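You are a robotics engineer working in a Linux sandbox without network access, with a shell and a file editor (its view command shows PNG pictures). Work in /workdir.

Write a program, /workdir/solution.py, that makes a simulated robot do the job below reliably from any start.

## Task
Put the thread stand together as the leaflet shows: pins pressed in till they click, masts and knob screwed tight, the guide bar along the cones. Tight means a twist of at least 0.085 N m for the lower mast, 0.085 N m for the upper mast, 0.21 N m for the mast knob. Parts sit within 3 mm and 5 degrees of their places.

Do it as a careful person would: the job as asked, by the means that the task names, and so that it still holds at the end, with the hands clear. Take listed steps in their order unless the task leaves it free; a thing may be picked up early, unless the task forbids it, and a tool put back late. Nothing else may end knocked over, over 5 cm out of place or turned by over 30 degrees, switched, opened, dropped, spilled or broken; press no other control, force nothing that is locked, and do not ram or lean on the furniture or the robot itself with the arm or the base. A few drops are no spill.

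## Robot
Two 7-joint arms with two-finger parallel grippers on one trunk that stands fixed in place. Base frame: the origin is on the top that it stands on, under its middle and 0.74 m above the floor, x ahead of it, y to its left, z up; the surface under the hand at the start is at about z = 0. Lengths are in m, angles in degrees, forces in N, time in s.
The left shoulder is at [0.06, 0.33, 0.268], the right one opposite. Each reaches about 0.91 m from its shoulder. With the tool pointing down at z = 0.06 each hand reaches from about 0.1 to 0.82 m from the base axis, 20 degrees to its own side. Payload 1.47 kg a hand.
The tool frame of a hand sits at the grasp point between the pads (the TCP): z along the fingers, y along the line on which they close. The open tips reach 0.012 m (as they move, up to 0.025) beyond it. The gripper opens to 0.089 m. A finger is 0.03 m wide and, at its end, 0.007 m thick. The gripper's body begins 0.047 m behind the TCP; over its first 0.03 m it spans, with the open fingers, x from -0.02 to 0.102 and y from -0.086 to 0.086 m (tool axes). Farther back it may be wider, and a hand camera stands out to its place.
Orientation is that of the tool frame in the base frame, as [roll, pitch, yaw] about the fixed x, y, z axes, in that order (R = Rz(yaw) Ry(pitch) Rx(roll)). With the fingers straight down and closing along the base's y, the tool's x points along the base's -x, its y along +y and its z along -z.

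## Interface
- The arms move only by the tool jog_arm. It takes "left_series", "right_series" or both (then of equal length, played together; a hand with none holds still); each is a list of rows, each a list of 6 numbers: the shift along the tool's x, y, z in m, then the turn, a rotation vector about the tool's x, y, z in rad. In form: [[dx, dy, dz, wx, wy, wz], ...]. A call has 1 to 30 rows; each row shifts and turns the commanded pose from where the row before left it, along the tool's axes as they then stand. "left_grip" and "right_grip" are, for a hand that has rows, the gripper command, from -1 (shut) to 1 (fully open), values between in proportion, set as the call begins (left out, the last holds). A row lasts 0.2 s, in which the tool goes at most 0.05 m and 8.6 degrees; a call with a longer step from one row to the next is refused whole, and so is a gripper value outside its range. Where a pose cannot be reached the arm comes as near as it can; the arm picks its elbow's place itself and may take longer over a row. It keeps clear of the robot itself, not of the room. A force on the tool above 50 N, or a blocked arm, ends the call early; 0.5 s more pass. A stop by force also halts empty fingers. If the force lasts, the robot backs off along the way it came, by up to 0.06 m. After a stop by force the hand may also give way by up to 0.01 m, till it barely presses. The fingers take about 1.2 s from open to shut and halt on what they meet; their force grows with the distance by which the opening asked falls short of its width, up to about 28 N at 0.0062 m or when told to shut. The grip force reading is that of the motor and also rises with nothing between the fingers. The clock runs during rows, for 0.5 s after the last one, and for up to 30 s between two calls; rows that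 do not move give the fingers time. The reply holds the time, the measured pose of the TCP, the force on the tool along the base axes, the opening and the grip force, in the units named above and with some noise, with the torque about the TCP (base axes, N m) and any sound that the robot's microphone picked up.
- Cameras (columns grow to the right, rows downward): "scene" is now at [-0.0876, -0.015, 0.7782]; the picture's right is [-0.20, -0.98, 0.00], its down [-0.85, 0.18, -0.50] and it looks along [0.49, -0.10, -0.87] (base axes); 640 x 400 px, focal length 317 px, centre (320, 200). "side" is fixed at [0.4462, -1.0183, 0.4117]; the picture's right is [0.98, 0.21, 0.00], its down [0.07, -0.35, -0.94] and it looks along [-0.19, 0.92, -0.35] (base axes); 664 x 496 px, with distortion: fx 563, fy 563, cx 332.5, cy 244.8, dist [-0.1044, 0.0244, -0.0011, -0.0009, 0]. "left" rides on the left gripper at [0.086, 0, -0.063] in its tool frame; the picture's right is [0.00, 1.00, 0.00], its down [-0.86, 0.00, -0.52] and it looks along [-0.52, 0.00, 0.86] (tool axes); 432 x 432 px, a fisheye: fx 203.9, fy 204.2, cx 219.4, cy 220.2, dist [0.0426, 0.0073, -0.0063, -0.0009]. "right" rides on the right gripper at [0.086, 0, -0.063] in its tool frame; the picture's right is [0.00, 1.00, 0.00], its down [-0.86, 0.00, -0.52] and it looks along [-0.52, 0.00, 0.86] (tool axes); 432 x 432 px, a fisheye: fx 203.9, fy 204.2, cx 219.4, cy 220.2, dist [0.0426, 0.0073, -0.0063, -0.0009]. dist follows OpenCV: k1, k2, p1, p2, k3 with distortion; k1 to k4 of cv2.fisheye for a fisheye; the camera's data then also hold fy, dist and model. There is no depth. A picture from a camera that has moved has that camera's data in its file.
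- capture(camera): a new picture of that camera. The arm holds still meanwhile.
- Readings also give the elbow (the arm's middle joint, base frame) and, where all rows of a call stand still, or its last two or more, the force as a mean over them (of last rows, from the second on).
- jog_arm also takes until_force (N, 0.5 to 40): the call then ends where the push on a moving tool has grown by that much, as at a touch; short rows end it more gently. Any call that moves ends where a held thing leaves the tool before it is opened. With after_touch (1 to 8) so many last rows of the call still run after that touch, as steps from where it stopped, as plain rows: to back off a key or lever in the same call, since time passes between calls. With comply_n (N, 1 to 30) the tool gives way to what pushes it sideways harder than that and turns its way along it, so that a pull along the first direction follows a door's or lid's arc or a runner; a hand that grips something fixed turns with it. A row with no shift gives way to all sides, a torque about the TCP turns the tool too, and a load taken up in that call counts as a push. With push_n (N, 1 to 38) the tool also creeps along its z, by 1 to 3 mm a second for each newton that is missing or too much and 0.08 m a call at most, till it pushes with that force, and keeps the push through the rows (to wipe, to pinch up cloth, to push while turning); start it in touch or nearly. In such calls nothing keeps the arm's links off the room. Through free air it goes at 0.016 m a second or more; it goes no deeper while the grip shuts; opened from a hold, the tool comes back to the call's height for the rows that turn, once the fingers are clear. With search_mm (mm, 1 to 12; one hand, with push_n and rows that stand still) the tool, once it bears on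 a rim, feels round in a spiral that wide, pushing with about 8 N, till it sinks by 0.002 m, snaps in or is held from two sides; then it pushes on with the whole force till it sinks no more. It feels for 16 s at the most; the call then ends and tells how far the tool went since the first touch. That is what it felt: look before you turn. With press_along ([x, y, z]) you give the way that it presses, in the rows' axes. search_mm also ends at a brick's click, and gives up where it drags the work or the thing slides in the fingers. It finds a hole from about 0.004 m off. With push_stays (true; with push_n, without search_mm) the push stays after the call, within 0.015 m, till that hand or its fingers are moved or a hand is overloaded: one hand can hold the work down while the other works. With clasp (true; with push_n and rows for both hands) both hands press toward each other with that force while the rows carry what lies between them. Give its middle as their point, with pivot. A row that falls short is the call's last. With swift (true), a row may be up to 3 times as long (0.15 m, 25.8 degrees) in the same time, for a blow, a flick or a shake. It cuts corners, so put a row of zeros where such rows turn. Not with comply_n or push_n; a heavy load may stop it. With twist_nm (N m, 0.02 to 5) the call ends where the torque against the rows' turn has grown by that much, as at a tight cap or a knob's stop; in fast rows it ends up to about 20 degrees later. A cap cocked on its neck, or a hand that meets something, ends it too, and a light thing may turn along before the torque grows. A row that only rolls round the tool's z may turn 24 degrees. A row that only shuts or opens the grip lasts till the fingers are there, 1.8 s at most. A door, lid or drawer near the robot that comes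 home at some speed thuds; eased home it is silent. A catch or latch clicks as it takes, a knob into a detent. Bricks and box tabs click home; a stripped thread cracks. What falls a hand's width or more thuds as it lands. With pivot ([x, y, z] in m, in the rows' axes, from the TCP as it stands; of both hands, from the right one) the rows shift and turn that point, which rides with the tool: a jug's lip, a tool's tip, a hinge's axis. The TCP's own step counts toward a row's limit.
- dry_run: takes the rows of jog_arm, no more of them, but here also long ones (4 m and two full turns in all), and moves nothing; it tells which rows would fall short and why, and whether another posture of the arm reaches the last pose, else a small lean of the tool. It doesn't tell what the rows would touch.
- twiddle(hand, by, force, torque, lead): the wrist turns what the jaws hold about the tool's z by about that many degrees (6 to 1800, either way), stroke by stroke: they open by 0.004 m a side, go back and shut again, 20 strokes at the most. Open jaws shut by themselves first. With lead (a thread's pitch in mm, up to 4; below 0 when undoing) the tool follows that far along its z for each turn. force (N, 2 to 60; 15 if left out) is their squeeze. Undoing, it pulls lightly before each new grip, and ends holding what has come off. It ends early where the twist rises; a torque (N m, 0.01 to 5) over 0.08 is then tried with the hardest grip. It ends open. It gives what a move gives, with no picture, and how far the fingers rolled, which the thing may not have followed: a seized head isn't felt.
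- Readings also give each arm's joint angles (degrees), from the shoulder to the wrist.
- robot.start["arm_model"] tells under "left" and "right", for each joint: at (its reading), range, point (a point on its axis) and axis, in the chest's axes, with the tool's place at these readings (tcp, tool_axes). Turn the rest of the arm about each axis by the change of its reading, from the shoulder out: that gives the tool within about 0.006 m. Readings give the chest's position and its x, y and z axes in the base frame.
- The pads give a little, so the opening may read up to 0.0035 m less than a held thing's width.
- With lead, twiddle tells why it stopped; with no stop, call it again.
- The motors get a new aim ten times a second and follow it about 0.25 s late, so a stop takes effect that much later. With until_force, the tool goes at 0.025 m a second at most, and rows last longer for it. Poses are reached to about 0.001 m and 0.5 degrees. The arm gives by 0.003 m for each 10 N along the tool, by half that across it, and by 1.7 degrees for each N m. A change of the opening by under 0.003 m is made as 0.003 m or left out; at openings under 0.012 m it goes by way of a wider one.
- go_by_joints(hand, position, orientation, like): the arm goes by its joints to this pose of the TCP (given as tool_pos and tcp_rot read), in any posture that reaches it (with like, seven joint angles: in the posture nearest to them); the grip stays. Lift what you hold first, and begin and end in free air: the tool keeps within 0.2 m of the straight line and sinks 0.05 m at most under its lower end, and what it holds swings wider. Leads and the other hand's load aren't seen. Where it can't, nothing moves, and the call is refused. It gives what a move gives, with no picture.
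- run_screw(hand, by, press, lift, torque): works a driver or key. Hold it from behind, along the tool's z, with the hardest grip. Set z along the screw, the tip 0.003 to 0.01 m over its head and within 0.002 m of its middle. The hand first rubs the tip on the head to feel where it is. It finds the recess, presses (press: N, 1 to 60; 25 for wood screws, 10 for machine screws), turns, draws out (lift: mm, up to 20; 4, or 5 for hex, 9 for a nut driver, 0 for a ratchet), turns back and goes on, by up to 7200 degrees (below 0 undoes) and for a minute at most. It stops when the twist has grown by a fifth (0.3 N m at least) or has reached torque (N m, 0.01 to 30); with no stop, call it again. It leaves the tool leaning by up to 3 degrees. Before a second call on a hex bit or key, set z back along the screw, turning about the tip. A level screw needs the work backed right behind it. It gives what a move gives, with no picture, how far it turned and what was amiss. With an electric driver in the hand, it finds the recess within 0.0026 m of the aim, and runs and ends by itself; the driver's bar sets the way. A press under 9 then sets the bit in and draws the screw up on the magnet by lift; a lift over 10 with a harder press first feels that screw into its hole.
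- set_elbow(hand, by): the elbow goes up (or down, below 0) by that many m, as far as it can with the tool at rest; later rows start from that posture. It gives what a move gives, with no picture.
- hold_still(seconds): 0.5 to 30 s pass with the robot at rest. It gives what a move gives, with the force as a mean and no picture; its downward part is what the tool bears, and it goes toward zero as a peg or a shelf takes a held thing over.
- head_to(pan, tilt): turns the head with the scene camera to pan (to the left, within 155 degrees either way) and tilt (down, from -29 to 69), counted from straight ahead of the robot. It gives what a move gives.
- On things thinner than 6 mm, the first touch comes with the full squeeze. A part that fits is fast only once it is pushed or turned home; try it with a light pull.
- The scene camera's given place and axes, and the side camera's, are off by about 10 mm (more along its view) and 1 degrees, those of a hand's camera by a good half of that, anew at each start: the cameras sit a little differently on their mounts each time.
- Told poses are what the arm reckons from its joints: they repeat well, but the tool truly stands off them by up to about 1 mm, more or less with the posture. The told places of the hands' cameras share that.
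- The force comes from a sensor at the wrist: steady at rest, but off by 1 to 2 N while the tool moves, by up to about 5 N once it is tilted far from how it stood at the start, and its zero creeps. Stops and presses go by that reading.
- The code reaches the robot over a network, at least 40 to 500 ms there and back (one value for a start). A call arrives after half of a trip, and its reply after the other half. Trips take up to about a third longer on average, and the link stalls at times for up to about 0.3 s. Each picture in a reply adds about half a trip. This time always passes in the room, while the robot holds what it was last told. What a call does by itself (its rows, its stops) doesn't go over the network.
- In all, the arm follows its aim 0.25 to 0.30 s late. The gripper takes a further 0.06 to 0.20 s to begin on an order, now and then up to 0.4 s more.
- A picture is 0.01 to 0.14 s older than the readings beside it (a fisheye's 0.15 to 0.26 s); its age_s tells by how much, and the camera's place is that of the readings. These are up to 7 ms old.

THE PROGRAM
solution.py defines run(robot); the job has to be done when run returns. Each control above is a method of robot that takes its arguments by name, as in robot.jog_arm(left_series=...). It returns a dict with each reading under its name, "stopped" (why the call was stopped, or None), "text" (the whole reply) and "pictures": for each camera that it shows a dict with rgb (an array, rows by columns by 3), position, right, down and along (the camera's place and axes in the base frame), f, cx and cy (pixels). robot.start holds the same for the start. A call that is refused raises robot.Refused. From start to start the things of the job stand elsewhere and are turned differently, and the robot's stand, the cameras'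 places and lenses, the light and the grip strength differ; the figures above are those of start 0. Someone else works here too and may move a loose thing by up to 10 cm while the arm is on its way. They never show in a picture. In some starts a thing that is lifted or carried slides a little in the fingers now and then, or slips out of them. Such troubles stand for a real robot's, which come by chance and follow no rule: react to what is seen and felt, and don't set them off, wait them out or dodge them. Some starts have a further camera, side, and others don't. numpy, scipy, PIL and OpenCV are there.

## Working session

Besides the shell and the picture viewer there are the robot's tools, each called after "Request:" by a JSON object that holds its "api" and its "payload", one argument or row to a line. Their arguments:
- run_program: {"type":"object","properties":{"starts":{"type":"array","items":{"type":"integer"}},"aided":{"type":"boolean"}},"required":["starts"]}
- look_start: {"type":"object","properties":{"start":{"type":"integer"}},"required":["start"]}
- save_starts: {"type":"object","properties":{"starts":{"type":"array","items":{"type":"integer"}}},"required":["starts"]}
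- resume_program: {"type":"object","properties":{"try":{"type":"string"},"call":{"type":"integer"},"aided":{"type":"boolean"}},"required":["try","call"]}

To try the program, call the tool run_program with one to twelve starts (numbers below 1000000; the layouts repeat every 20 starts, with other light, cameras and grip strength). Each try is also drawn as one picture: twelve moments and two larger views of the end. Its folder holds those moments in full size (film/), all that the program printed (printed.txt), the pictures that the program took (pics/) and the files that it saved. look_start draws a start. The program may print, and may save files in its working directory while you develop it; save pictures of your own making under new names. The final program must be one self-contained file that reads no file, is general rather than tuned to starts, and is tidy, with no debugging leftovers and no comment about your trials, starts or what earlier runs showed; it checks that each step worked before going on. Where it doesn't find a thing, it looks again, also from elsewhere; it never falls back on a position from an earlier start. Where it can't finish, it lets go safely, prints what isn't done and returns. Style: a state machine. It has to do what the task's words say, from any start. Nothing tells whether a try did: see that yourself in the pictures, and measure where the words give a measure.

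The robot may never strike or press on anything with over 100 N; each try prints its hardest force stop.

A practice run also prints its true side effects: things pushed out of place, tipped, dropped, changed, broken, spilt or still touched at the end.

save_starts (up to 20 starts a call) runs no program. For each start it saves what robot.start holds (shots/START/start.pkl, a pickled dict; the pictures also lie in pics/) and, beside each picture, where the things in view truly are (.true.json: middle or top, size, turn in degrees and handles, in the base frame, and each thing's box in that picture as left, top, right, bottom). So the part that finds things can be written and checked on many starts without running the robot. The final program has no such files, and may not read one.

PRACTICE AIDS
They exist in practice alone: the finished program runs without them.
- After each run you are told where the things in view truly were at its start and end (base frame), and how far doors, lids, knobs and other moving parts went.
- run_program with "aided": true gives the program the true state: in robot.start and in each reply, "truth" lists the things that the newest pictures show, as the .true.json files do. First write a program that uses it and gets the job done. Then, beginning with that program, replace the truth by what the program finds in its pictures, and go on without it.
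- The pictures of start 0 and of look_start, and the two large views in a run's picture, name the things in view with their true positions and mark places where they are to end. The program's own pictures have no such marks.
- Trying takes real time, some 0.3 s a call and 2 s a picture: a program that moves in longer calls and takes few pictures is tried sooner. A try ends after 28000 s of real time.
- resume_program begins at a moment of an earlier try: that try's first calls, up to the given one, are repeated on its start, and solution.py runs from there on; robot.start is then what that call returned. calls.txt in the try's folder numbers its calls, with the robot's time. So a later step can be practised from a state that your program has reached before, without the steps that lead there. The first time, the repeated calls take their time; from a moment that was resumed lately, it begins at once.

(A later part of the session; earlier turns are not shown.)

```bash
cd /workdir && wc -l src/*.py && cat dev/cfg.py && cat src/60_job.py
```

```text
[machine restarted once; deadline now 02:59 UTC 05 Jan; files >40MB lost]
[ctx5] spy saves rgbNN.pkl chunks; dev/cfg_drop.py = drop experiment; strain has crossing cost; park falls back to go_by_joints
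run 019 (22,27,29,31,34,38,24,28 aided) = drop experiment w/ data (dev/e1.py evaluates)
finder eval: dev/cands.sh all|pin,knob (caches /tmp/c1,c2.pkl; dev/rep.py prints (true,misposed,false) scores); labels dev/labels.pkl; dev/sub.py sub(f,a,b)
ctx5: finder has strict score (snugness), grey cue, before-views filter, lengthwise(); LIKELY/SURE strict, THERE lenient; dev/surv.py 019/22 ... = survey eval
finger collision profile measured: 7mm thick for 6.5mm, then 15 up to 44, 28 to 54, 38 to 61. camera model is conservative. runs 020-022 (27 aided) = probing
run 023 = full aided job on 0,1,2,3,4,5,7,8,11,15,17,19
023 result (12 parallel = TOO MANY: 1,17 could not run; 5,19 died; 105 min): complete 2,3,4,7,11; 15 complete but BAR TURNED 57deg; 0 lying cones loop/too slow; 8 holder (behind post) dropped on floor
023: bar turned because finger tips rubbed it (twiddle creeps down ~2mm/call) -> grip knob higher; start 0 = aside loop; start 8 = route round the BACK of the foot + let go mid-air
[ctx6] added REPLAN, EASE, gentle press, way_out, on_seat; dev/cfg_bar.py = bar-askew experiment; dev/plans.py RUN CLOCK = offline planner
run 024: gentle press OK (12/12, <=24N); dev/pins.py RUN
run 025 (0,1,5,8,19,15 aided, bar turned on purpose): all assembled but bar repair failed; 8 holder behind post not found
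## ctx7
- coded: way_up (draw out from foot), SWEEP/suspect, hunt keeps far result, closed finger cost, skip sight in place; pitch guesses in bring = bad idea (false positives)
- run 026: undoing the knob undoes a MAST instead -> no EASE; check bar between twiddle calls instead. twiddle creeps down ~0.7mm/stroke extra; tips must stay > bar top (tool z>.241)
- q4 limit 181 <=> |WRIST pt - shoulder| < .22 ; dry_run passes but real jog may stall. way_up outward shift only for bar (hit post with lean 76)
   21 src/00_head.py
   84 src/10_geometry.py
   43 src/15_solids.py
  137 src/20_view.py
   78 src/25_base.py
  177 src/30_parts.py
  218 src/35_find.py
  252 src/40_arm.py
  281 src/45_plan.py
  286 src/50_cell.py
  362 src/60_job.py
 1939 total
def _turn_bar(job, P):
    if job.step and job.step.kind is BAR and job.step.part and not _CFG.get('turned'):
        _CFG['turned'] = 1; a = job.arm; ang = (40, -25, 8, -75)[int(abs(job.table.base[0, 3]) * 1000) % 4]; P('EXPERIMENT turn bar', ang)
        a.feel(job.over_seat(job.step.home), 6); a.grip(0); piv = job.step.seat(job.table.base, 0); st = a.pose
        if abs(a.roll(st) + ang) > 140: ang = -ang
        a.move(*(piv @ frame(rotation=turn(Z, x)) @ inverse(piv) @ st for x in np.linspace(0, ang, 20))); job.let_go()
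def _maybe(job, P):
    if int(abs(job.table.base[1, 3]) * 100) % 2: _turn_bar(job, P)
_CFG.update(limit=2600, before={'next': _maybe})
# ---------------------------------------------------------------- the job

class State(Enum):
    SURVEY = auto()  # calibrate the cameras and note where things are
    NEXT = auto()  # take up the leaflet's next step
    FIND = auto()  # look for its part
    PLAN = auto()  # choose an arm, a grasp and a way to put the part down
    REPLAN = auto()  # choose another way for the part in the hand
    PICK = auto()  # take hold of the part
    SET_DOWN = auto()  # where the part can be taken in a better way
    CARRY = auto()  # to over its seat
    LOCATE = auto()  # find the base anew
    FIT = auto()  # put the part on or in
    FASTEN = auto()  # press, screw or turn it home
    CHECK = auto()  # let go and look
    RECOVER = auto()  # after a setback
    REVIEW = auto()  # look over the finished stand
    STOP = auto()


class Job:
    TRIES = 10  # setbacks allowed in one step
    REPAIRS = 5  # times that a step may be taken up again
    MOST_SKEW = 3.0  # of the guide bar

    def __init__(self, robot):
        self.robot, self.table, self.steps = robot, Table(robot), leaflet_steps()
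        self.step = self.arm = self.grasp = self.place = self.trouble = self.failed_in = None
        self.part = None  # the thing that the step is about
        self.last_seen = None  # where to look for it first
        self.to_seat = self.just_seen = self.base_located = self.reviewed = False
        self.ruled_out = []  # (arm, tool pose) that proved out of reach in this step
        self.setbacks = self.set_downs = self.repairs = 0

    def run(self):
        state = State.SURVEY
        while state is not State.STOP:
            try:
                state = getattr(self, state.name.lower())()
            except (Setback, self.robot.Refused) as trouble:
                self.trouble, self.setbacks = trouble, self.setbacks + 1
                self.failed_in = self.failed_in if state is State.RECOVER else state
                state = State.STOP if self.step is None or self.setbacks > self.TRIES else State.RECOVER
        self.finish()

    # -- the held part

    @property
    def holding(self):
        return self.arm is not None and self.arm.laden

    def held(self):
        return Thing(self.step.kind, self.arm.pose @ self.grasp.hold)

    def foot_height(self):
        return self.held().pose[2, 3]

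    def over_seat(self, height):
        """The tool pose that has the held part upright over its seat, its foot at this height."""
        seat, part = self.step.seat(self.table.base, height), (self.place @ self.grasp.hold)[:3, :3]
        rotation = swing(part[:, 2], Z) @ part
        rotation = turn(Z, skew(Thing(self.step.kind, frame(rotation=rotation)), self.table.base)) @ rotation
        return frame(seat[:3, 3], rotation) @ inverse(self.grasp.hold)

    def askew(self, thing):
        return abs(skew(thing, self.table.base)) > self.MOST_SKEW

    def gripped(self):
        return self.arm.opening > 0.55 * self.grasp.width

    def bring(self, goal):
        """Carries the part to a tool pose, and corrects the grasp by what the hand camera shows there."""
        table, arm = self.table, self.arm
        table.go(arm, table.way(arm, arm.pose, goal, arm.bulk, self.part))
        if not self.gripped():
            raise Setback("the part is not in the hand")
        view, tool, expected = arm.look(), arm.pose, self.held()
        slides = [way * length for way in (tool[:3, 2], -Z)[:1 + (self.grasp.lean > 5)]
                  for length in np.arange(-0.004, 0.04, 0.002)]
        guesses = [Thing(expected.kind, shifted(expected.pose, slide)) for slide in slides]
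        best = max(guesses, key=lambda thing: verdict(thing, [view]) - 3 * np.linalg.norm(thing.centre - expected.centre))
        seen = refine(best, [view], [0.0015, 0.0003, 0.003, 0.2, 1.5, 0.2], tool[:3, :3], (3, 2, 2))
        if seen.score > THERE:
            self.grasp.hold = inverse(tool) @ seen.pose
        return view.without([self.held()])

    def lift(self):
        """Raises the part a little, unless it is fast."""
        return self.arm.feel(shifted(self.arm.pose, 0.015 * Z), 10.0) < 0.008

    def let_go(self):
        self.arm.grip(self.grasp.opening)
        self.arm.cargo = None
        self.arm.move(self.grasp.before(self.arm.pose), rest=2, exact=False)

    def forget_part(self):
        self.table.loose = [thing for thing in self.table.loose if thing is not self.part]

    def note_part(self, thing):
        self.forget_part()
        self.part, self.last_seen = thing, thing.centre
        self.table.loose.append(thing)

    def complete(self):
        self.forget_part()
        self.step.part = Thing(self.step.kind, self.step.seat(self.table.base, self.step.home))
        self.table.fitted.append(self.step.part)
        self.reviewed = False
        return State.NEXT

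    def reopen(self, step):
        self.table.fitted.remove(step.part)
        self.table.suspect(step)
        step.part = None
        self.repairs += 1

    # -- the states

    def survey(self):
        self.table.survey()
        return State.NEXT

    def next(self):
        self.step = next((step for step in self.steps if not step.part), None)
        if not self.reviewed and (self.step is None or self.step.kind is BAR):
            return State.REVIEW
        if self.step is None or self.repairs > self.REPAIRS:
            self.trouble = "parts keep leaving their places"
            return State.STOP
        self.setbacks, self.set_downs, self.ruled_out, self.just_seen = 0, 0, [], False
        seat = self.step.seat(self.table.base, 0.0)[:3, 3]
        known = [thing for thing in self.table.loose if thing.kind is self.step.kind]
        self.part = min(known, key=lambda thing: gap(thing.centre, seat) - thing.score, default=None)
        self.last_seen = self.part.centre if self.part else seat
        if self.part and self.part.tilt < 25 and self.part.kind is not KNOB:
            return State.PLAN
        return State.FIND

    def find(self):
        self.forget_part()
        thing = self.table.hunt(self.step, self.last_seen, CLOSE if self.part else HIGH)
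        self.table.suspected = []
        if thing is None:
            self.trouble = f"no {self.step.kind.name} is to be seen"
            return State.STOP
        self.note_part(thing)
        self.just_seen = True
        if self.step.holds(thing, self.table.base) and not self.step.needs_force and not self.askew(thing):
            return self.complete()
        return State.PLAN

    def plan(self):
        for arm in [arm for arm in self.table.out if arm.askew]:
            self.table.park(arm)
        plan = Planner(self.table, self.step, self.part, self.ruled_out, self.set_downs).from_table()
        self.arm, self.grasp, self.place, self.to_seat = plan.arm, plan.grasp, plan.place, plan.to_seat
        return State.PICK

    def replan(self):
        arm = self.arm
        if self.failed_in is State.REPLAN:
            arm.move(shifted(arm.pose, (0.45 - arm.pose[2, 3]) * Z), exact=False)
            arm.straighten(arm.facing(arm.foot + 0.35 * X + 0.45 * Z, 0))
            self.ruled_out = []
        plan = Planner(self.table, self.step, self.part, self.ruled_out, self.set_downs).from_hand(arm, self.grasp)
        self.place, self.to_seat = plan.place, plan.to_seat
        return State.CARRY if self.to_seat else State.SET_DOWN

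    def sight(self):
        """The part's pose as the hand camera shows it just before the grasp."""
        part, view = self.part, self.arm.look()
        slide = np.array([0.004, 0.004, 0, 0, 0, 3.0 * (part.lying or not part.kind.round)])
        seen = refine(part, [view], slide, reaches=(5, 3, 2))
        if seen.score < THERE or gap(seen.centre, part.centre) > 0.006:
            if self.just_seen and seen.score > THERE / 2:
                return part.pose
            self.table.missed += [part] * self.just_seen
            raise Setback("the part is not where it was")
        if part.views:
            seen = refine(settle(part, part.views + (view,), self.table.supports), [view], slide / 3, reaches=(3, 2))
        rotation = swing(part.pose[:3, 2], seen.pose[:3, 2]) @ part.pose[:3, :3] if part.kind.round else seen.pose[:3, :3]
        return frame(seen.centre, rotation) @ frame(-part.kind.middle)

    def pick(self):
        table, arm, grasp = self.table, self.arm, self.grasp
        table.go(arm, table.free_way(arm, grasp.before(grasp.pose)), opening=grasp.opening)
        in_place = self.step.holds(self.part, table.base)
        pose = self.part.pose if in_place and self.just_seen else self.sight()
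        grasp.pose = pose @ inverse(grasp.hold)
        grasp.pose = shifted(grasp.pose, Z * max(0.0, sunk(apply(grasp.pose, gripper_points(grasp.width)), table.supports) + 0.001))
        arm.move(grasp.pose @ frame(Z * (0.022 - grasp.backoff)))
        if arm.feel(grasp.pose, 6.0) > 0.005:
            table.missed.append(self.part)
            raise Setback("something is in the fingers' way")
        grasp.hold = inverse(arm.pose) @ pose
        arm.grip(0.0)
        if abs(arm.opening - grasp.width + 0.001) > 0.005:
            table.missed.append(self.part)
            self.let_go()
            raise Setback("the fingers did not close on the part")
        arm.cargo, arm.heard, self.base_located = grasp.load(self.step.kind), "", False
        if in_place:
            return State.FASTEN
        self.step.rolled = 0.0
        if not self.lift():
            table.missed.append(self.part)
            raise Setback("the part does not come up")
        return State.CARRY if self.to_seat else State.SET_DOWN

    def set_down(self):
        self.bring(shifted(self.place, HOVER * Z))
        if self.arm.feel(shifted(self.place, -0.003 * Z), 3.0) > 0.007 and self.step.kind is PIN and not self.held().lying:
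            self.arm.seek(4, 9)
        self.note_part(self.held())
        self.set_downs += 1
        self.let_go()
        return State.FIND

    def carry(self):
        view = self.bring(self.over_seat(self.step.meets + HOVER))
        return State.FIT if self.base_located or self.table.base_stands([view]) else State.LOCATE

    def locate(self):
        self.table.find_base(self.arm)
        self.base_located = True
        return State.CARRY

    def fit(self):
        arm, step = self.arm, self.step
        if step.kind is PIN:
            arm.feel(self.over_seat(step.meets - 0.003), 2.0)
            arm.seek(4, 15)
        else:
            entered = step.meets - 0.008
            for force in (3.0, 8.0):
                if self.foot_height() > max(entered, step.rests) + 0.0018:
                    arm.feel(self.over_seat(entered), force)
            if self.foot_height() > max(entered, step.rests) + 0.0018:
                arm.seek(5, 9)
            arm.feel(self.over_seat(step.rests - 0.004), 6.0)
            if step.rests + step.slack < self.foot_height() < entered - 0.005:
                arm.seek(5, 9)
            if self.foot_height() > step.rests + step.slack:
                raise Setback("the part does not go on")
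        if not self.gripped():
            raise Setback("the part is not in the hand")
        if not step.needs_force:
            return State.CHECK
        if self.grasp.lean < 10:
            return State.FASTEN
        self.note_part(Thing(step.kind, step.seat(self.table.base, step.rests)))
        self.just_seen = False
        self.let_go()
        return State.PLAN

    def press_home(self):
        """Presses ever harder till the click.  Failing that, fingers that rest on the collar tell the depth."""
        arm = self.arm
        for force in np.minimum(np.arange(12, 80, 4), 40):
            if "snap" not in arm.heard:
                arm.press(force)
        tips = arm.pose[2, 3] - tip_reach(arm.opening)
        arm.press(0)
        if not self.gripped() or "snap" not in arm.heard and abs(tips - self.step.home - PIN_COLLAR) > 0.002:
            raise Setback("the pin did not click")
        return State.CHECK

    def screw_home(self):
        """Screws in short spells, between which the fingers, having worked their way down, are raised again."""
        arm, step, bar = self.arm, self.step, self.steps[-2]
        level = step.home + step.grips[0][1] / 1000 + 0.011
        arm.cargo, self.last_seen = None, apply(self.table.base, step.place)
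        for _ in range(10):
            rolled, tight = arm.screw(750, step.torque)
            step.rolled += rolled
            if tight and step.rolled > 0.6 * 360 * (step.rests - step.home) / PITCH:
                return State.CHECK
            raised = shifted(arm.pose, max(0.0, level - arm.pose[2, 3]) * Z)
            if bar.part:  # it can be set right only while the knob is loose
                arm.move(self.grasp.before(raised), rest=2)
                seen = self.table.on_seat(bar, [arm.look()])
                if seen.score > THERE and self.askew(seen):
                    self.note_part(Thing(step.kind, step.seat(self.table.base, step.home)))
                    self.reopen(bar)
                    return State.NEXT
            arm.move(raised)
        raise Setback("the thread does not tighten")

    def turn_home(self):
        pivot, start = self.step.seat(self.table.base, 0.0), self.arm.pose
        angles = np.linspace(0, skew(self.held(), self.table.base), 20)
        self.arm.move(*(pivot @ frame(rotation=turn(Z, angle)) @ inverse(pivot) @ start for angle in angles))
        return State.CHECK

    def fasten(self):
        if self.step.torque:
            return self.screw_home()
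        return self.press_home() if self.step.needs_force else self.turn_home()

    def check(self):
        table, step = self.table, self.step
        self.let_go()
        self.last_seen = apply(table.base, step.place)
        if step.kind is not PIN:
            seen = table.on_seat(step, [self.arm.look()])
            if seen.score < THERE or not step.holds(seen, table.base) or self.askew(seen):
                raise Setback("the part is not in its place")
        return self.complete()

    def recover(self):
        arm, barred = self.arm, isinstance(self.trouble, (OutOfReach, Overload))
        if barred and self.failed_in in (State.PICK, State.SET_DOWN, State.CARRY):
            self.ruled_out.append((arm, self.place if self.holding else self.grasp.pose))
        if self.failed_in is State.PLAN:  # the arms' postures may be to blame
            self.ruled_out, self.table.out = [], list(self.table.arms)
        in_hand = self.holding and self.gripped() and not isinstance(self.trouble, Dropped)
        if in_hand and self.failed_in not in (State.PICK, State.FIT, State.FASTEN):
            return State.REPLAN
        if in_hand and self.lift():
            if self.to_seat and not self.base_located:
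                return State.LOCATE
            self.place, self.to_seat = self.grasp.pose, False
            return State.SET_DOWN
        if self.holding:
            self.forget_part()
            self.part, self.last_seen = None, arm.pose[:3, 3]
        if self.holding or self.failed_in in (State.PICK, State.FASTEN):
            self.let_go()
        self.table.suspect(self.step)
        if self.failed_in in (State.FASTEN, State.CHECK):
            self.table.find_base(arm)
        return State.FIND

    def review(self):
        """Takes up again the steps whose parts are no longer in place."""
        table, self.reviewed = self.table, True
        views = table.views_of(table.base[:3, 3], 0.3)
        for step in [step for step in self.steps if step.part and step.kind in (CUSHION, *CONES, BAR) and views]:
            seen = table.on_seat(step, views)
            if step.kind is not BAR and seen.score < THERE - 0.05:
                self.reopen(step)
            elif seen.score > THERE and abs(skew(seen, table.base)) > 5:
                step.part, self.trouble = None, "it is clamped askew"
                return State.STOP
        return State.NEXT

    def finish(self):
        """Puts down what is still held, takes the hands away and tells what is left to do."""
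        try:
            if self.holding and self.gripped():
                self.arm.feel(shifted(self.arm.pose, -self.held().bottom * Z), 3.0)
                self.let_go()
            for arm in list(self.table.out):
                self.table.park(arm)
        except (Setback, self.robot.Refused):
            pass
        left = [step.name for step in self.steps if not step.part]
        print(f"Not done: {', '.join(left)} ({self.trouble})" if left else "The thread stand is together.")


def run(robot):
    Job(robot).run()
```

```bash
cd /workdir && cat src/45_plan.py src/40_arm.py
```

```text
# ---------------------------------------------------------------- planning grasps

STAND = Kind("stud and ring", None, (Drum((20, 7), (33, 7), at=STUD), Drum((20, 44), (28, 44), at=RING)))
COLUMN = Kind("column", None, (Drum((0, 130), (20, 130)), Drum((20, 105), (300, 105))))
POST = Kind("head post", None, (Drum((0, 100), (700, 100), at=(-0.01, 0)), Box((-115, 75), (-32, 32), (88, 108))))
SWEEP = Kind("room in which the guide bar turns", None, (Drum((-18, 210), (8, 210)),))
EASEL = Kind("leaflet", None, (Box((-210, 210), (-120, 0), (0, 306)),))
UNSEEN = Kind("what has not been seen yet", None, (Box((-1000, 1000), (-1000, 1000), (0, 270)),))
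RACK = Kind("pin rack", None, (Box((-35, 35), (-16, 16), (-10, 12)),))
RESTS = Kind("bar rests", None, (Box((-64, -52), (-21, 21), (-10, 0)), Box((52, 64), (-21, 21), (-10, 0))))
HOVER = 0.04  # a carried part waits this far over what takes it, in case it has slid
LEAFLET_GIVE = 0.006  # the leaflet slides away from a finger that grazes it


def clearance(points, obstacles, most=0.05):
    """The least distance of the points from the obstacles, if under `most`."""
    least = most
    for thing in obstacles:
        near = points[np.sum((points - thing.centre) ** 2, axis=1) < (thing.kind.size + least) ** 2]
        if len(near):
            least = min(least, float(thing.distance(near).min()) + LEAFLET_GIVE * (thing.kind is EASEL))
    return least


@dataclass(eq=False)
class Step:
    """One step of the leaflet.  Heights are those of the part's foot over the table."""
    name: str
    kind: Kind
    place: np.ndarray  # in the base's frame
    meets: float  # where the part first meets what takes it
    rests: float  # where it rests once it is put on
    home: float  # where it ends, after pressing or screwing
    grips: tuple  # (x, z) in mm: points of the part for the middle of the pads
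    torque: float = 0.0
    rolled: float = 0.0  # how far it has been screwed since it was put on
    part: Thing = None  # once the step is done

    @property
    def needs_force(self):
        return self.home < self.rests

    @property
    def slack(self):
        """How much higher than expected the part may seem to rest; a mast can slide in the fingers unseen."""
        return 0.04 if self.kind.thin else min(0.005, 0.6 * (self.meets - self.rests))

    def seat(self, base, height):
        return base @ frame(flat(self.place) + Z * height)

    def holds(self, thing, base):
        """Whether a thing stands in this place, though perhaps not home or askew."""
        foot = apply(inverse(self.seat(base, self.rests)), thing.pose[:3, 3])
        return gap(foot, 0 * Z) < 0.004 and self.home - self.rests - 0.006 < foot[2] < 0.005 and thing.tilt < 8


def skew(thing, base):
    """The least turn that would set a long thing along the base."""
    return 0.0 if thing.kind.round else wrap(2 * (bearing(base[:3, 0]) - bearing(thing.pose[:3, 0]))) / 2


def leaflet_steps():
    sides = ("left", "middle", "right")
    return ([Step(f"{side} pin", PIN, hole, 0.020, 0.018, 0.008, ((0, 37),)) for side, hole in zip(sides, HOLES)]
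            + [Step(f"{side} holder", HOLDER, hole, 0.093, 0.023, 0.023, ((0, 27), (0, 33))) for side, hole in zip(sides, HOLES)]
            + [Step("pincushion", CUSHION, RING, 0.028, 0.020, 0.020, ((0, 31), (0, 25))),
               Step("lower mast", LOWER_MAST, STUD, 0.033, 0.024, 0.020, ((0, 72), (0, 86)), torque=0.2)]
            + [Step(kind.name, kind, hole, 0.093, 0.026, 0.026, ((0, 58), (0, 72))) for kind, hole in zip(CONES, HOLES)]
            + [Step("upper mast", UPPER_MAST, STUD, 0.138, 0.125, 0.120, ((0, 58), (0, 70)), torque=0.2),
               Step("guide bar", BAR, STUD, 0.223, 0.205, 0.205, [(x, 11) for x in (0, 28, -28, 36, -36, 86, -86)]),
               Step("knob", KNOB, STUD, 0.223, 0.219, 0.213, ((0, 24), (0, 12)), torque=0.27)])


@dataclass
class Grasp:
    """A way to hold a part."""
    pose: np.ndarray  # of the tool at the part
    hold: np.ndarray  # of the part in the tool frame
    width: float
    opening: float
    backoff: float  # along the tool, from where the finger tips are well clear of the part
    cost: float

    @property
    def lean(self):
        return between(self.hold[:3, 2], -Z)

    def before(self, pose):
        return pose @ frame(-Z * self.backoff)

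    def load(self, kind):
        """The points of the held part in the tool frame, also as it hangs after a slide."""
        part = apply(self.hold, kind.skin[::7])
        return np.vstack([part, part + 0.02 * Z])


def grasp_at(part, rotation, point, supports):
    """The deepest grasp with the tool turned so and its pads aimed at a point of the part, or None."""
    kind = part.kind
    aim = apply(part.pose, point)
    local = (apply(part.pose, kind.skin) - aim) @ rotation
    lane = local[np.abs(local[:, 0]) < 0.016]
    width = 2 * np.abs(lane[np.abs(lane[:, 2]) < 0.017, 1]).max()
    opening = min(OPEN, width + 0.018)
    pads = np.vstack([gripper_points(width), gripper_points(opening)])
    pads = pads[pads[:, 2] > -0.02]
    pose = frame(aim - rotation[:, 2] * (tip_reach(width) - 0.018), rotation)
    for _ in range(2):
        pose = pose @ frame(Z * max(0.0, sunk(apply(pose, pads), supports) + 0.0015) / rotation[2, 2])
    hold = inverse(pose) @ part.pose
    local = apply(hold, kind.skin)
    lane = local[np.abs(local[:, 0]) < 0.016]
    between_pads = lane[np.abs(lane[:, 2] - tip_reach(width) + 0.019) < 0.018]
    if not len(between_pads) or np.abs(between_pads[:, 1]).max() < 0.45 * width - 0.001:
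        return None
    width = 2 * np.abs(between_pads[:, 1]).max()
    bearing_points = between_pads[np.abs(between_pads[:, 1]) > width / 2 - 0.001]
    bite = min(tip_reach(width) - bearing_points[:, 2].min(), 0.018)
    if bite < 0.003 or part.distance(apply(pose, gripper_points(width + 0.004))).min() < 0.001:
        return None
    backoff = tip_reach(opening) - lane[:, 2].min() + 0.03
    return Grasp(pose, hold, width, opening, backoff, 1.5 * (1 - bite / 0.018) ** 2 + 30 * abs(point[0]))


def grasps(step, part, supports, upright_only):
    """Ways to take the part, with the jaws closing across its axis and the tool leaning along it."""
    leans = (0,) if upright_only else (0, 20, 35, 50, 62, 76, 90, 120, 135, 150, 180)
    sides = range(0, 360, 15 if part.kind.round else 180)
    level = swing(part.pose[:3, 2], Z)
    spin = turn(Z, bearing(part.pose[:3, 2]) - bearing(level @ part.pose[:3, 0])) if part.lying else np.eye(3)
    for lean, about, (rank, (x, z)) in itertools.product({*leans, *np.negative(leans)}, sides, enumerate(step.grips)):
        rotation = part.pose[:3, :3] @ spin @ turn(Z, about) @ turn(Y, lean) @ DOWN
        slant = between(rotation[:, 2], -Z)
        if slant < 66 and abs(rotation[2, 1]) < 0.55:
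            grasp = grasp_at(part, rotation, np.array([x, 0, z]) / 1000, supports)
            if grasp:
                grasp.cost += (slant / 45) ** 2 + 0.3 * (lean != 0) + rank * (1.0 if step.torque and not lean else 0.1)
                grasp.cost += 6 * abs(rotation[2, 1]) * part.lying
                yield grasp


def crowding(grasp, pose, obstacles, supports):
    """The cost of bringing the tool to a pose along its axis; infinite if it would touch something."""
    hand = gripper_points(grasp.opening)
    if max(sunk(apply(pose, hand), supports), sunk(apply(pose, hand[hand[:, 2] < -0.04]), supports) + 0.007) > 0:
        return np.inf
    sweep = np.vstack([hand - Z * back for back in np.linspace(0, grasp.backoff, 4)])
    sweep = np.vstack([apply(pose, sweep), apply(shifted(pose, 0.04 * Z), hand), apply(shifted(pose, 0.08 * Z), hand)])
    room = clearance(sweep, obstacles, 0.014)
    return np.inf if room < 0.001 else 3.0 * (1 - room / 0.014) ** 2


def set_downs(grasp, kind, spot):
    """(tilt, tool pose) for the ways to stand or lay a held part on a level spot."""
    lean = np.degrees(np.arctan2(-grasp.hold[0, 2], -grasp.hold[2, 2]))
    lying = [side * kind.lies_at for side in (-1, 1) if kind.round]
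    for tilt in [0] * (kind is not PIN) + lying:
        slant = wrap(lean + tilt)
        for yaw in range(0, 360, 30) if abs(slant) < 66 else ():
            pose = frame(rotation=turn(Z, yaw) @ turn(Y, slant) @ DOWN)
            part = Thing(kind, pose @ grasp.hold)
            lowest = min(part.bottom, apply(pose, gripper_points(grasp.opening))[:, 2].min() - 0.001)
            if part.bottom - lowest < 0.006 * (tilt != 0) + 1e-6:
                yield abs(tilt), shifted(pose, spot - flat(part.centre) - Z * lowest)


def strain(arm, pose):
    """How awkward a pose is for an arm."""
    wrist = apply(pose, WRIST)
    near, far = gap(wrist, arm.foot), gap(pose[:3, 3], arm.foot)
    inward = max(0.0, (far - near) / WRIST[2]) * ramp(near, 0.45, 0.7)
    across = min(gap(point, arm.foot * [1, -1, 1]) for point in (wrist, pose[:3, 3]))
    stretch = np.linalg.norm(wrist - arm.shoulder)
    excesses = [(abs(arm.roll(pose)) - 70) / 55, (0.24 - near) / 0.05, (near - 0.45) / 0.2, (0.2 - far) / 0.06,
                (0.29 - across) / 0.05, (0.232 - stretch) / 0.016, (0.19 - gap(wrist, POST.middle)) / 0.04]
    return float(np.sum(np.maximum(excesses, 0.0) ** 2)) + 3 * inward


def alike(a, b):
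    """Whether two tool poses are much the same."""
    return np.linalg.norm(a[:3, 3] - b[:3, 3]) < 0.04 and np.sum(a[:3, :3] * b[:3, :3]) > 2.89


@dataclass
class Plan:
    """Which arm takes a part, how, and where its tool goes with it."""
    arm: Arm
    grasp: Grasp
    place: np.ndarray = None
    to_seat: bool = True  # else the part is only set down where it is easier to take


class Planner:
    """Finds the cheapest plan for a part.  Each test is made only once a plan is the cheapest left."""

    def __init__(self, table, step, part, ruled_out, times_set_down):
        self.table, self.step, self.part, self.ruled_out = table, step, part, list(ruled_out)
        self.obstacles = table.obstacles(but=part)
        self.in_place = step.holds(part, table.base)
        self.detour = 5.0 + 3.0 * times_set_down if times_set_down < 6 else np.inf  # the cost of one more
        self.queue, self.count = [], itertools.count()

    def offer(self, cost, test, plan):
        if cost < np.inf:
            heapq.heappush(self.queue, (cost, next(self.count), test, plan))

    def from_table(self):
        table, step = self.table, self.step
        over_seat = step.seat(table.base, step.rests + 0.04)[:3, 3]
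        regrasp = 3.0 + min(strain(arm, arm.facing(over_seat, 0)) for arm in table.arms)  # to fasten it from above
        for grasp, arm in itertools.product(grasps(step, self.part, table.supports, self.in_place), table.arms):
            cost = grasp.cost + regrasp * (step.needs_force and grasp.lean > 10) + 1.5 * (arm not in table.out)
            self.offer(cost + strain(arm, grasp.pose), self.take, Plan(arm, grasp))
        return self.best()

    def from_hand(self, arm, grasp):
        self.offer_ends(0.0, Plan(arm, grasp))
        self.offer(30.0, self.reach, Plan(arm, grasp, grasp.pose, to_seat=False))
        return self.best()

    def best(self):
        while self.queue and len(self.ruled_out) < 120:
            cost, _, test, plan = heapq.heappop(self.queue)
            poses = [pose for pose in (plan.grasp.pose, plan.place) if pose is not None]
            if not any(arm is plan.arm and alike(pose, old) for arm, old in self.ruled_out for pose in poses):
                if test(cost, plan):
                    return plan
        raise Setback(f"there is no way to take the {self.part.kind.name}")

    def take(self, cost, plan):
        cost += crowding(plan.grasp, plan.grasp.pose, self.obstacles, self.table.supports)
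        cost += 4.0 * (clearance(apply(plan.grasp.pose, gripper_points(plan.grasp.width)), self.obstacles) < 0.002)
        if self.in_place:
            trued = self.part.pose @ frame(rotation=turn(Z, skew(self.part, self.table.base)))
            self.offer(cost, self.reach, replace(plan, place=trued @ inverse(plan.grasp.hold)))
        else:
            self.offer_ends(cost, plan)

    def offer_ends(self, cost, plan):
        self.offer(cost + self.detour, self.aside, plan)
        if plan.grasp.lean < 95:
            self.offer(cost, self.seat, plan)

    def offer_place(self, cost, plan):
        arm = plan.arm
        cost += (between(plan.place[:3, 2], -Z) / 45) ** 2 + abs(arm.roll(plan.place) - arm.roll(plan.grasp.pose)) / 400
        self.offer(cost + strain(arm, plan.place), self.put, plan)

    def seat(self, cost, plan):
        seat = self.step.seat(self.table.base, self.step.rests)
        for yaw in range(0, 360, 15 if self.part.kind.round else 180):
            self.offer_place(cost, replace(plan, place=seat @ frame(rotation=turn(Z, yaw)) @ inverse(plan.grasp.hold)))

    @cached_property
    def lay_bys(self):
        return self.table.lay_bys(self.part)

    def aside(self, cost, plan):
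        for more, spot in self.lay_bys:
            for tilt, place in set_downs(plan.grasp, self.part.kind, spot):
                if tilt < self.part.tilt - 45 or tilt < self.part.tilt + 45 and gap(spot, self.part.centre) > 0.06:
                    top = (place @ plan.grasp.hold)[:3, 2]
                    awkward = min(between(top, flat(arm.foot - spot)) + 200 * gap(arm.foot, spot) for arm in self.table.arms)
                    later = (tilt > 0) * (self.detour - 1 + awkward / 100)
                    self.offer_place(cost + more + later, replace(plan, place=place, to_seat=False))

    def put(self, cost, plan):
        self.offer(cost + crowding(plan.grasp, plan.place, self.obstacles, self.table.supports), self.reach, plan)

    def reach(self, cost, plan):
        table, arm, grasp = self.table, plan.arm, plan.grasp
        table.make_room(arm)
        there = [arm.pose] if arm.laden else table.free_way(arm, grasp.before(grasp.pose)) + [grasp.pose]
        over = shifted(plan.place, (HOVER + plan.to_seat * (self.step.meets - self.step.rests)) * Z)
        bulk = np.vstack([gripper_points(grasp.width), grasp.load(self.part.kind)])
        onward = [] if self.in_place else table.way(arm, there[-1], over, bulk, self.part)
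        away = grasp.before(plan.place)
        if table.allows(arm, there + onward + [plan.place, away, shifted(away, 0.08 * Z)], self.part):
            return True
        self.ruled_out.append((arm, plan.place if arm.laden or table.allows(arm, there, self.part) else grasp.pose))
        return False
# ---------------------------------------------------------------- the arms

OPEN = 0.089
STILL = np.zeros(6)
CRUISE = 0.135  # a height over every loose part
SWING = 0.32  # a distance from its foot at which the arm is clear of whatever it turns
WRIST = -0.28 * Z  # in the tool frame
GIVE = np.array([0.00015, 0.00015, 0.0003])  # how far the hanging tool yields to a newton
FOREARM = 0.065  # radius round the line from the elbow to the wrist
FINGER = ((16, 0, 7, 0, 6), (16, 0, 15, 6, 44), (16, 5, 28, 44, 54), (16, 5, 38, 54, 66), (8, 10, 43, 61, 100))
HOUSING = (Box((-22, 22), (-50, 50), (-80, -47)), Box((-32, 32), (-54, 54), (-115, -80)),
           Box((-39, 39), (-50, 50), (-180, -115)), Box((-55, 55), (-55, 55), (-310, -180)),
           Box((72, 112), (-16, 16), (-100, -58)), Box((36, 80), (-7, 7), (-130, -90)))


class Setback(Exception):
    """Something did not go as planned."""


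class Dropped(Setback):
    """The held part left the fingers."""


class Overload(Setback):
    """The force on the tool passed the robot's limit."""


class OutOfReach(Setback):
    """The arm did not get where it was sent."""


MISHAPS = {"left the tool": Dropped, "passed its limit": Overload, "blocked": OutOfReach}


def tip_reach(opening):
    """How far the finger tips lie beyond the TCP."""
    return float(np.sqrt(0.055 ** 2 - (opening / 2 - 0.009) ** 2) - 0.030)


def fingers(opening):
    half, tip = opening * 500, tip_reach(opening) * 1000
    return [Box((-x, x), (side * (half + inner), side * (half + outer)), (tip - back, tip - front))
            for side in (-1, 1) for x, inner, outer, front, back in FINGER]


@cache
def hull_points(opening_mm):
    """Points all over the gripper and the wrist, in the tool frame."""
    return np.vstack([box.skin(0.009) for box in fingers(opening_mm / 1000)]
                     + [box.skin(step) for box, step in zip(HOUSING, (0.011, 0.02, 0.03, 0.04, 0.016, 0.02))])


def gripper_points(opening):
    return hull_points(round(opening * 1000))


class Arm:
    """One arm with its gripper and hand camera."""

    def __init__(self, robot, name, readings):
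        self.robot, self.name, self.readings = robot, name, readings
        self.model = robot.start["arm_model"][name]
        self.shoulder = np.add(self.model["point"][0], readings["chest position"])
        self.foot = flat(self.shoulder)
        self.sense = np.sign(self.model["axis"][6][2])
        self.side = np.sign(self.foot[1])
        self.mount, self.tint = np.eye(4), 1.0
        self.cargo = None  # points of what it holds, in the tool frame
        self.heard = ""

    def reading(self, key):
        return self.readings[f"{self.name}_{key}"]

    @property
    def pose(self):
        return frame(self.reading("tool_pos"), Rotation.from_euler("xyz", self.reading("tcp_rot"), True).as_matrix())

    @property
    def laden(self):
        return self.cargo is not None

    @property
    def bulk(self):
        """The points that ride on the tool."""
        return np.vstack([gripper_points(self.opening), self.cargo]) if self.laden else gripper_points(OPEN)

    @property
    def opening(self):
        return float(np.clip(self.reading("grip_width"), 0.0, OPEN))

    @property
    def askew(self):
        """Whether the elbow or the wrist has wandered to the side, as they do over many moves."""
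        angles = np.abs(self.reading("joint angles"))
        return angles[2] > 30 or angles[4] > 60

    def facing(self, position, roll):
        """A pose with the fingers down and the camera turned by `roll` from pointing away from the arm's foot."""
        return frame(position, tool_rotation(bearing(position - self.foot) + roll))

    def roll(self, pose):
        return wrap(tool_yaw(pose[:3, :3]) - bearing(pose[:3, 3] - self.foot))

    def route(self, goals, shift=0.04, angle=7.5, start=None):
        """Poses through the goals that go round the arm's foot and never wind the wrist past its stop."""
        poses = [self.pose if start is None else start]
        wrist = self.sense * self.reading("joint angles")[6] if start is None else 0.0
        roll = wrist + wrap(self.roll(poses[0]) - wrist)
        for goal in goals:
            start = poses[-1]
            a, b = start[:3, 3] - self.foot, goal[:3, 3] - self.foot
            change = self.roll(goal) - roll
            if abs(wrap(change)) < 30:
                change = wrap(change)
            yaw, turned = bearing(a) + roll, change + wrap(bearing(b) - bearing(a))
            room, wrist_room = (min(enough, *(gap(apply(pose, point), self.foot) for pose in (start, goal)))
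                                for point, enough in ((0 * Z, SWING), (WRIST, 0.24)))
            count = max(1.0, np.linalg.norm(b - a) / shift, np.hypot(turned, between(start[:3, 2], goal[:3, 2])) / angle)
            for t in np.linspace(0, 1, int(np.ceil(count)) + 1)[1:]:
                p, along = a + t * (b - a), unit(start[:3, 2] + t * (goal[:3, 2] - start[:3, 2]))
                ahead, aside, _ = turn(Z, -bearing(p)) @ along * WRIST[2]
                least = max(room, np.sqrt(max(0.0, wrist_room ** 2 - aside ** 2)) - ahead)
                p[:2] *= max(1.0, least / gap(p, 0 * Z))
                poses.append(frame(self.foot + p, tool_rotation(yaw + t * turned, along)))
            roll += change
        return poses

    def way_up(self, pose, points, floor, room):
        """Poses that lift the points on the tool over a floor, and take the tool this far from the foot at least."""
        lowest, outward = apply(pose, points)[:, 2].min(), flat(pose[:3, 3] - self.foot)
        low, high = (shifted(pose, Z * max(0.0, height - lowest)) for height in (CRUISE, floor))
        return [low, shifted(high, room * unit(outward) - outward)] if np.linalg.norm(outward) < room else [high]

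    def way_out(self, pose, other):
        """Poses that lead from one beside or behind the foot to its front, past the head post."""
        angle, outward = bearing(pose[:3, 3] - self.foot), flat(pose[:3, 3] - self.foot)
        gate = 60 * np.sign(angle)
        if abs(angle) < 90 or bearing(other[:3, 3] - self.foot) / gate > 1:
            return []
        drawn_in = shifted(pose, unit(outward) * min(0.0, 0.23 - np.linalg.norm(outward)))
        return [drawn_in, frame(self.foot, turn(Z, gate - angle)) @ shifted(drawn_in, -self.foot)]

    def joints(self, angles):
        """The points and the axes of the joints, and the tool's pose, at these joint angles."""
        model, points, axes = self.model, [], []
        link = frame(self.readings["chest position"], np.transpose(self.readings["chest axes"]))
        for point, axis, change in zip(np.array(model["point"]), model["axis"], angles - model["at"]):
            points.append(apply(link, point))
            axes.append(link[:3, :3] @ axis)
            link = link @ frame(point, turn(axis, change)) @ frame(-point)
        return np.array(points), np.array(axes), link @ frame(model["tcp"], np.transpose(model["tool_axes"]))

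    def forearm(self, goals):
        """The points that the forearm and the wrist pass as the joints follow the goals with the least turning."""
        angles, passed = np.array(self.reading("joint angles")), []
        for pose in self.route(goals):
            for _ in range(2):
                points, axes, tool = self.joints(angles)
                rates = np.hstack([np.cross(axes, tool[:3, 3] - points), axes]).T
                miss = step_between(tool, pose).reshape(2, 3) @ tool[:3, :3].T
                angles += np.degrees(np.linalg.lstsq(rates, miss.ravel(), rcond=0.01)[0])
            passed += [*np.linspace(points[3], points[4], 10), points[4] + 0.03 * axes[5], points[4] - 0.03 * axes[5]]
        return np.array(passed)

    def reaches(self, goals):
        for coarseness in (1, 2, 4):
            poses = self.route(goals, 0.08 * coarseness, 25 * coarseness)
            if len(poses) <= 31:
                break
        rows = [step_between(a, b).tolist() for a, b in zip(poses, poses[1:])]
        try:
            return "fall short" not in self.robot.dry_run(**{f"{self.name}_series": rows})["text"]
        except self.robot.Refused:
            return False

    def jog(self, rows, opening=None, **options):
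        options[f"{self.name}_series"] = [row.tolist() for row in rows]
        if opening is not None:
            options[f"{self.name}_grip"] = float(np.clip(2 * opening / OPEN - 1, -1, 1))
        reply = self.robot.jog_arm(**options)
        self.readings.update(reply)
        self.heard += str(reply.get("heard"))
        stop = reply["stopped"] or ""
        for words, mishap in MISHAPS.items():
            if words in stop:
                raise mishap(stop)
        if stop and not options.keys() & {"until_force", "search_mm"}:
            raise Setback(stop)

    def move(self, *goals, opening=None, rest=0, exact=True):
        """Goes through the goals, then stands still for `rest` rows."""
        for _ in range(3):
            poses, rows = self.route(goals), []
            for a, b in zip(poses, poses[1:]):
                whole = step_between(a, b)
                parts = int(max(np.linalg.norm(whole[:3]) / 0.048, np.linalg.norm(whole[3:]) / 0.145))
                for left in range(parts + 1, 0, -1):
                    rows.append(step_between(a, b) / left)
                    a = a @ twisted(rows[-1])
            rows += [STILL] * rest
            for first in range(0, len(rows), 30):
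                self.jog(rows[first:first + 30], opening)
                opening = None
            miss, goals = step_between(self.pose, goals[-1]), goals[-1:]
            if not exact or np.linalg.norm(miss[:3]) < 0.003 and np.linalg.norm(miss[3:]) < 0.02:
                return
            if np.linalg.norm(miss[:3]) > 0.02 or np.linalg.norm(miss[3:]) > 0.1:
                break
        raise OutOfReach(f"the {self.name} arm fell short")

    def straighten(self, pose):
        """Goes by the joints to a pose in free air, with the elbow over the line from the foot to the hand."""
        first = np.sign(self.model["axis"][0][2]) * bearing(pose[:3, 3] - self.foot)
        with suppress(self.robot.Refused):
            self.readings.update(self.robot.go_by_joints(
                hand=self.name, position=pose[:3, 3].tolist(), like=[float(first), -35, 0, 130, 0, 85, 0],
                orientation=Rotation.from_matrix(pose[:3, :3]).as_euler("xyz", True).tolist()))

    def feel(self, goal, force):
        """Creeps to the goal unless it meets something; returns the distance left."""
        whole = step_between(self.pose, goal)
        length = max(float(np.linalg.norm(whole[:3])), 1e-4)
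        marks = np.r_[np.arange(0, length - 0.014, max(0.005, length / 20)), np.arange(max(0, length - 0.012), length, 0.002), length]
        start = self.pose
        poses = [start @ twisted(whole * mark / length) for mark in marks]
        self.jog([step_between(a, b) for a, b in zip(poses, poses[1:])], until_force=force)
        return float(np.linalg.norm(step_between(self.pose, goal)[:3]))

    def seek(self, radius_mm, force):
        """Feels round for the hole under what it holds and pushes that down."""
        self.jog([STILL] * 5, search_mm=radius_mm, push_n=force, press_along=(-Z @ self.pose[:3, :3]).tolist())

    def press(self, force):
        """Shifts the aim slowly, so that the tool comes to push down with this force and not sideways."""
        shift = (np.array(self.reading("force")) - force * Z) * GIVE
        with suppress(Overload):
            self.jog([np.r_[shift @ self.pose[:3, :3] / 4, 0, 0, 0]] * 4)

    def screw(self, angle, torque):
        """Turns what is between the fingers clockwise; returns how far, and whether it is tight."""
        reply = self.robot.twiddle(hand=self.name, by=angle, force=25, torque=torque, lead=PITCH * 1000)
        self.readings.update(reply)
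        return reply["fingers rolled"], "torque asked" in str(reply["stopped"])

    def grip(self, opening):
        self.jog([STILL], opening)

    def look(self):
        view = View(self.robot.capture(camera=self.name)["pictures"][self.name], self.mount, self.tint)
        for box in fingers(self.opening) + [HOUSING[0], Box((-22, 22), (-70, 70), (-80, -50))]:
            view.blank(apply(self.pose, box.skin(0.02)))
        return view
```

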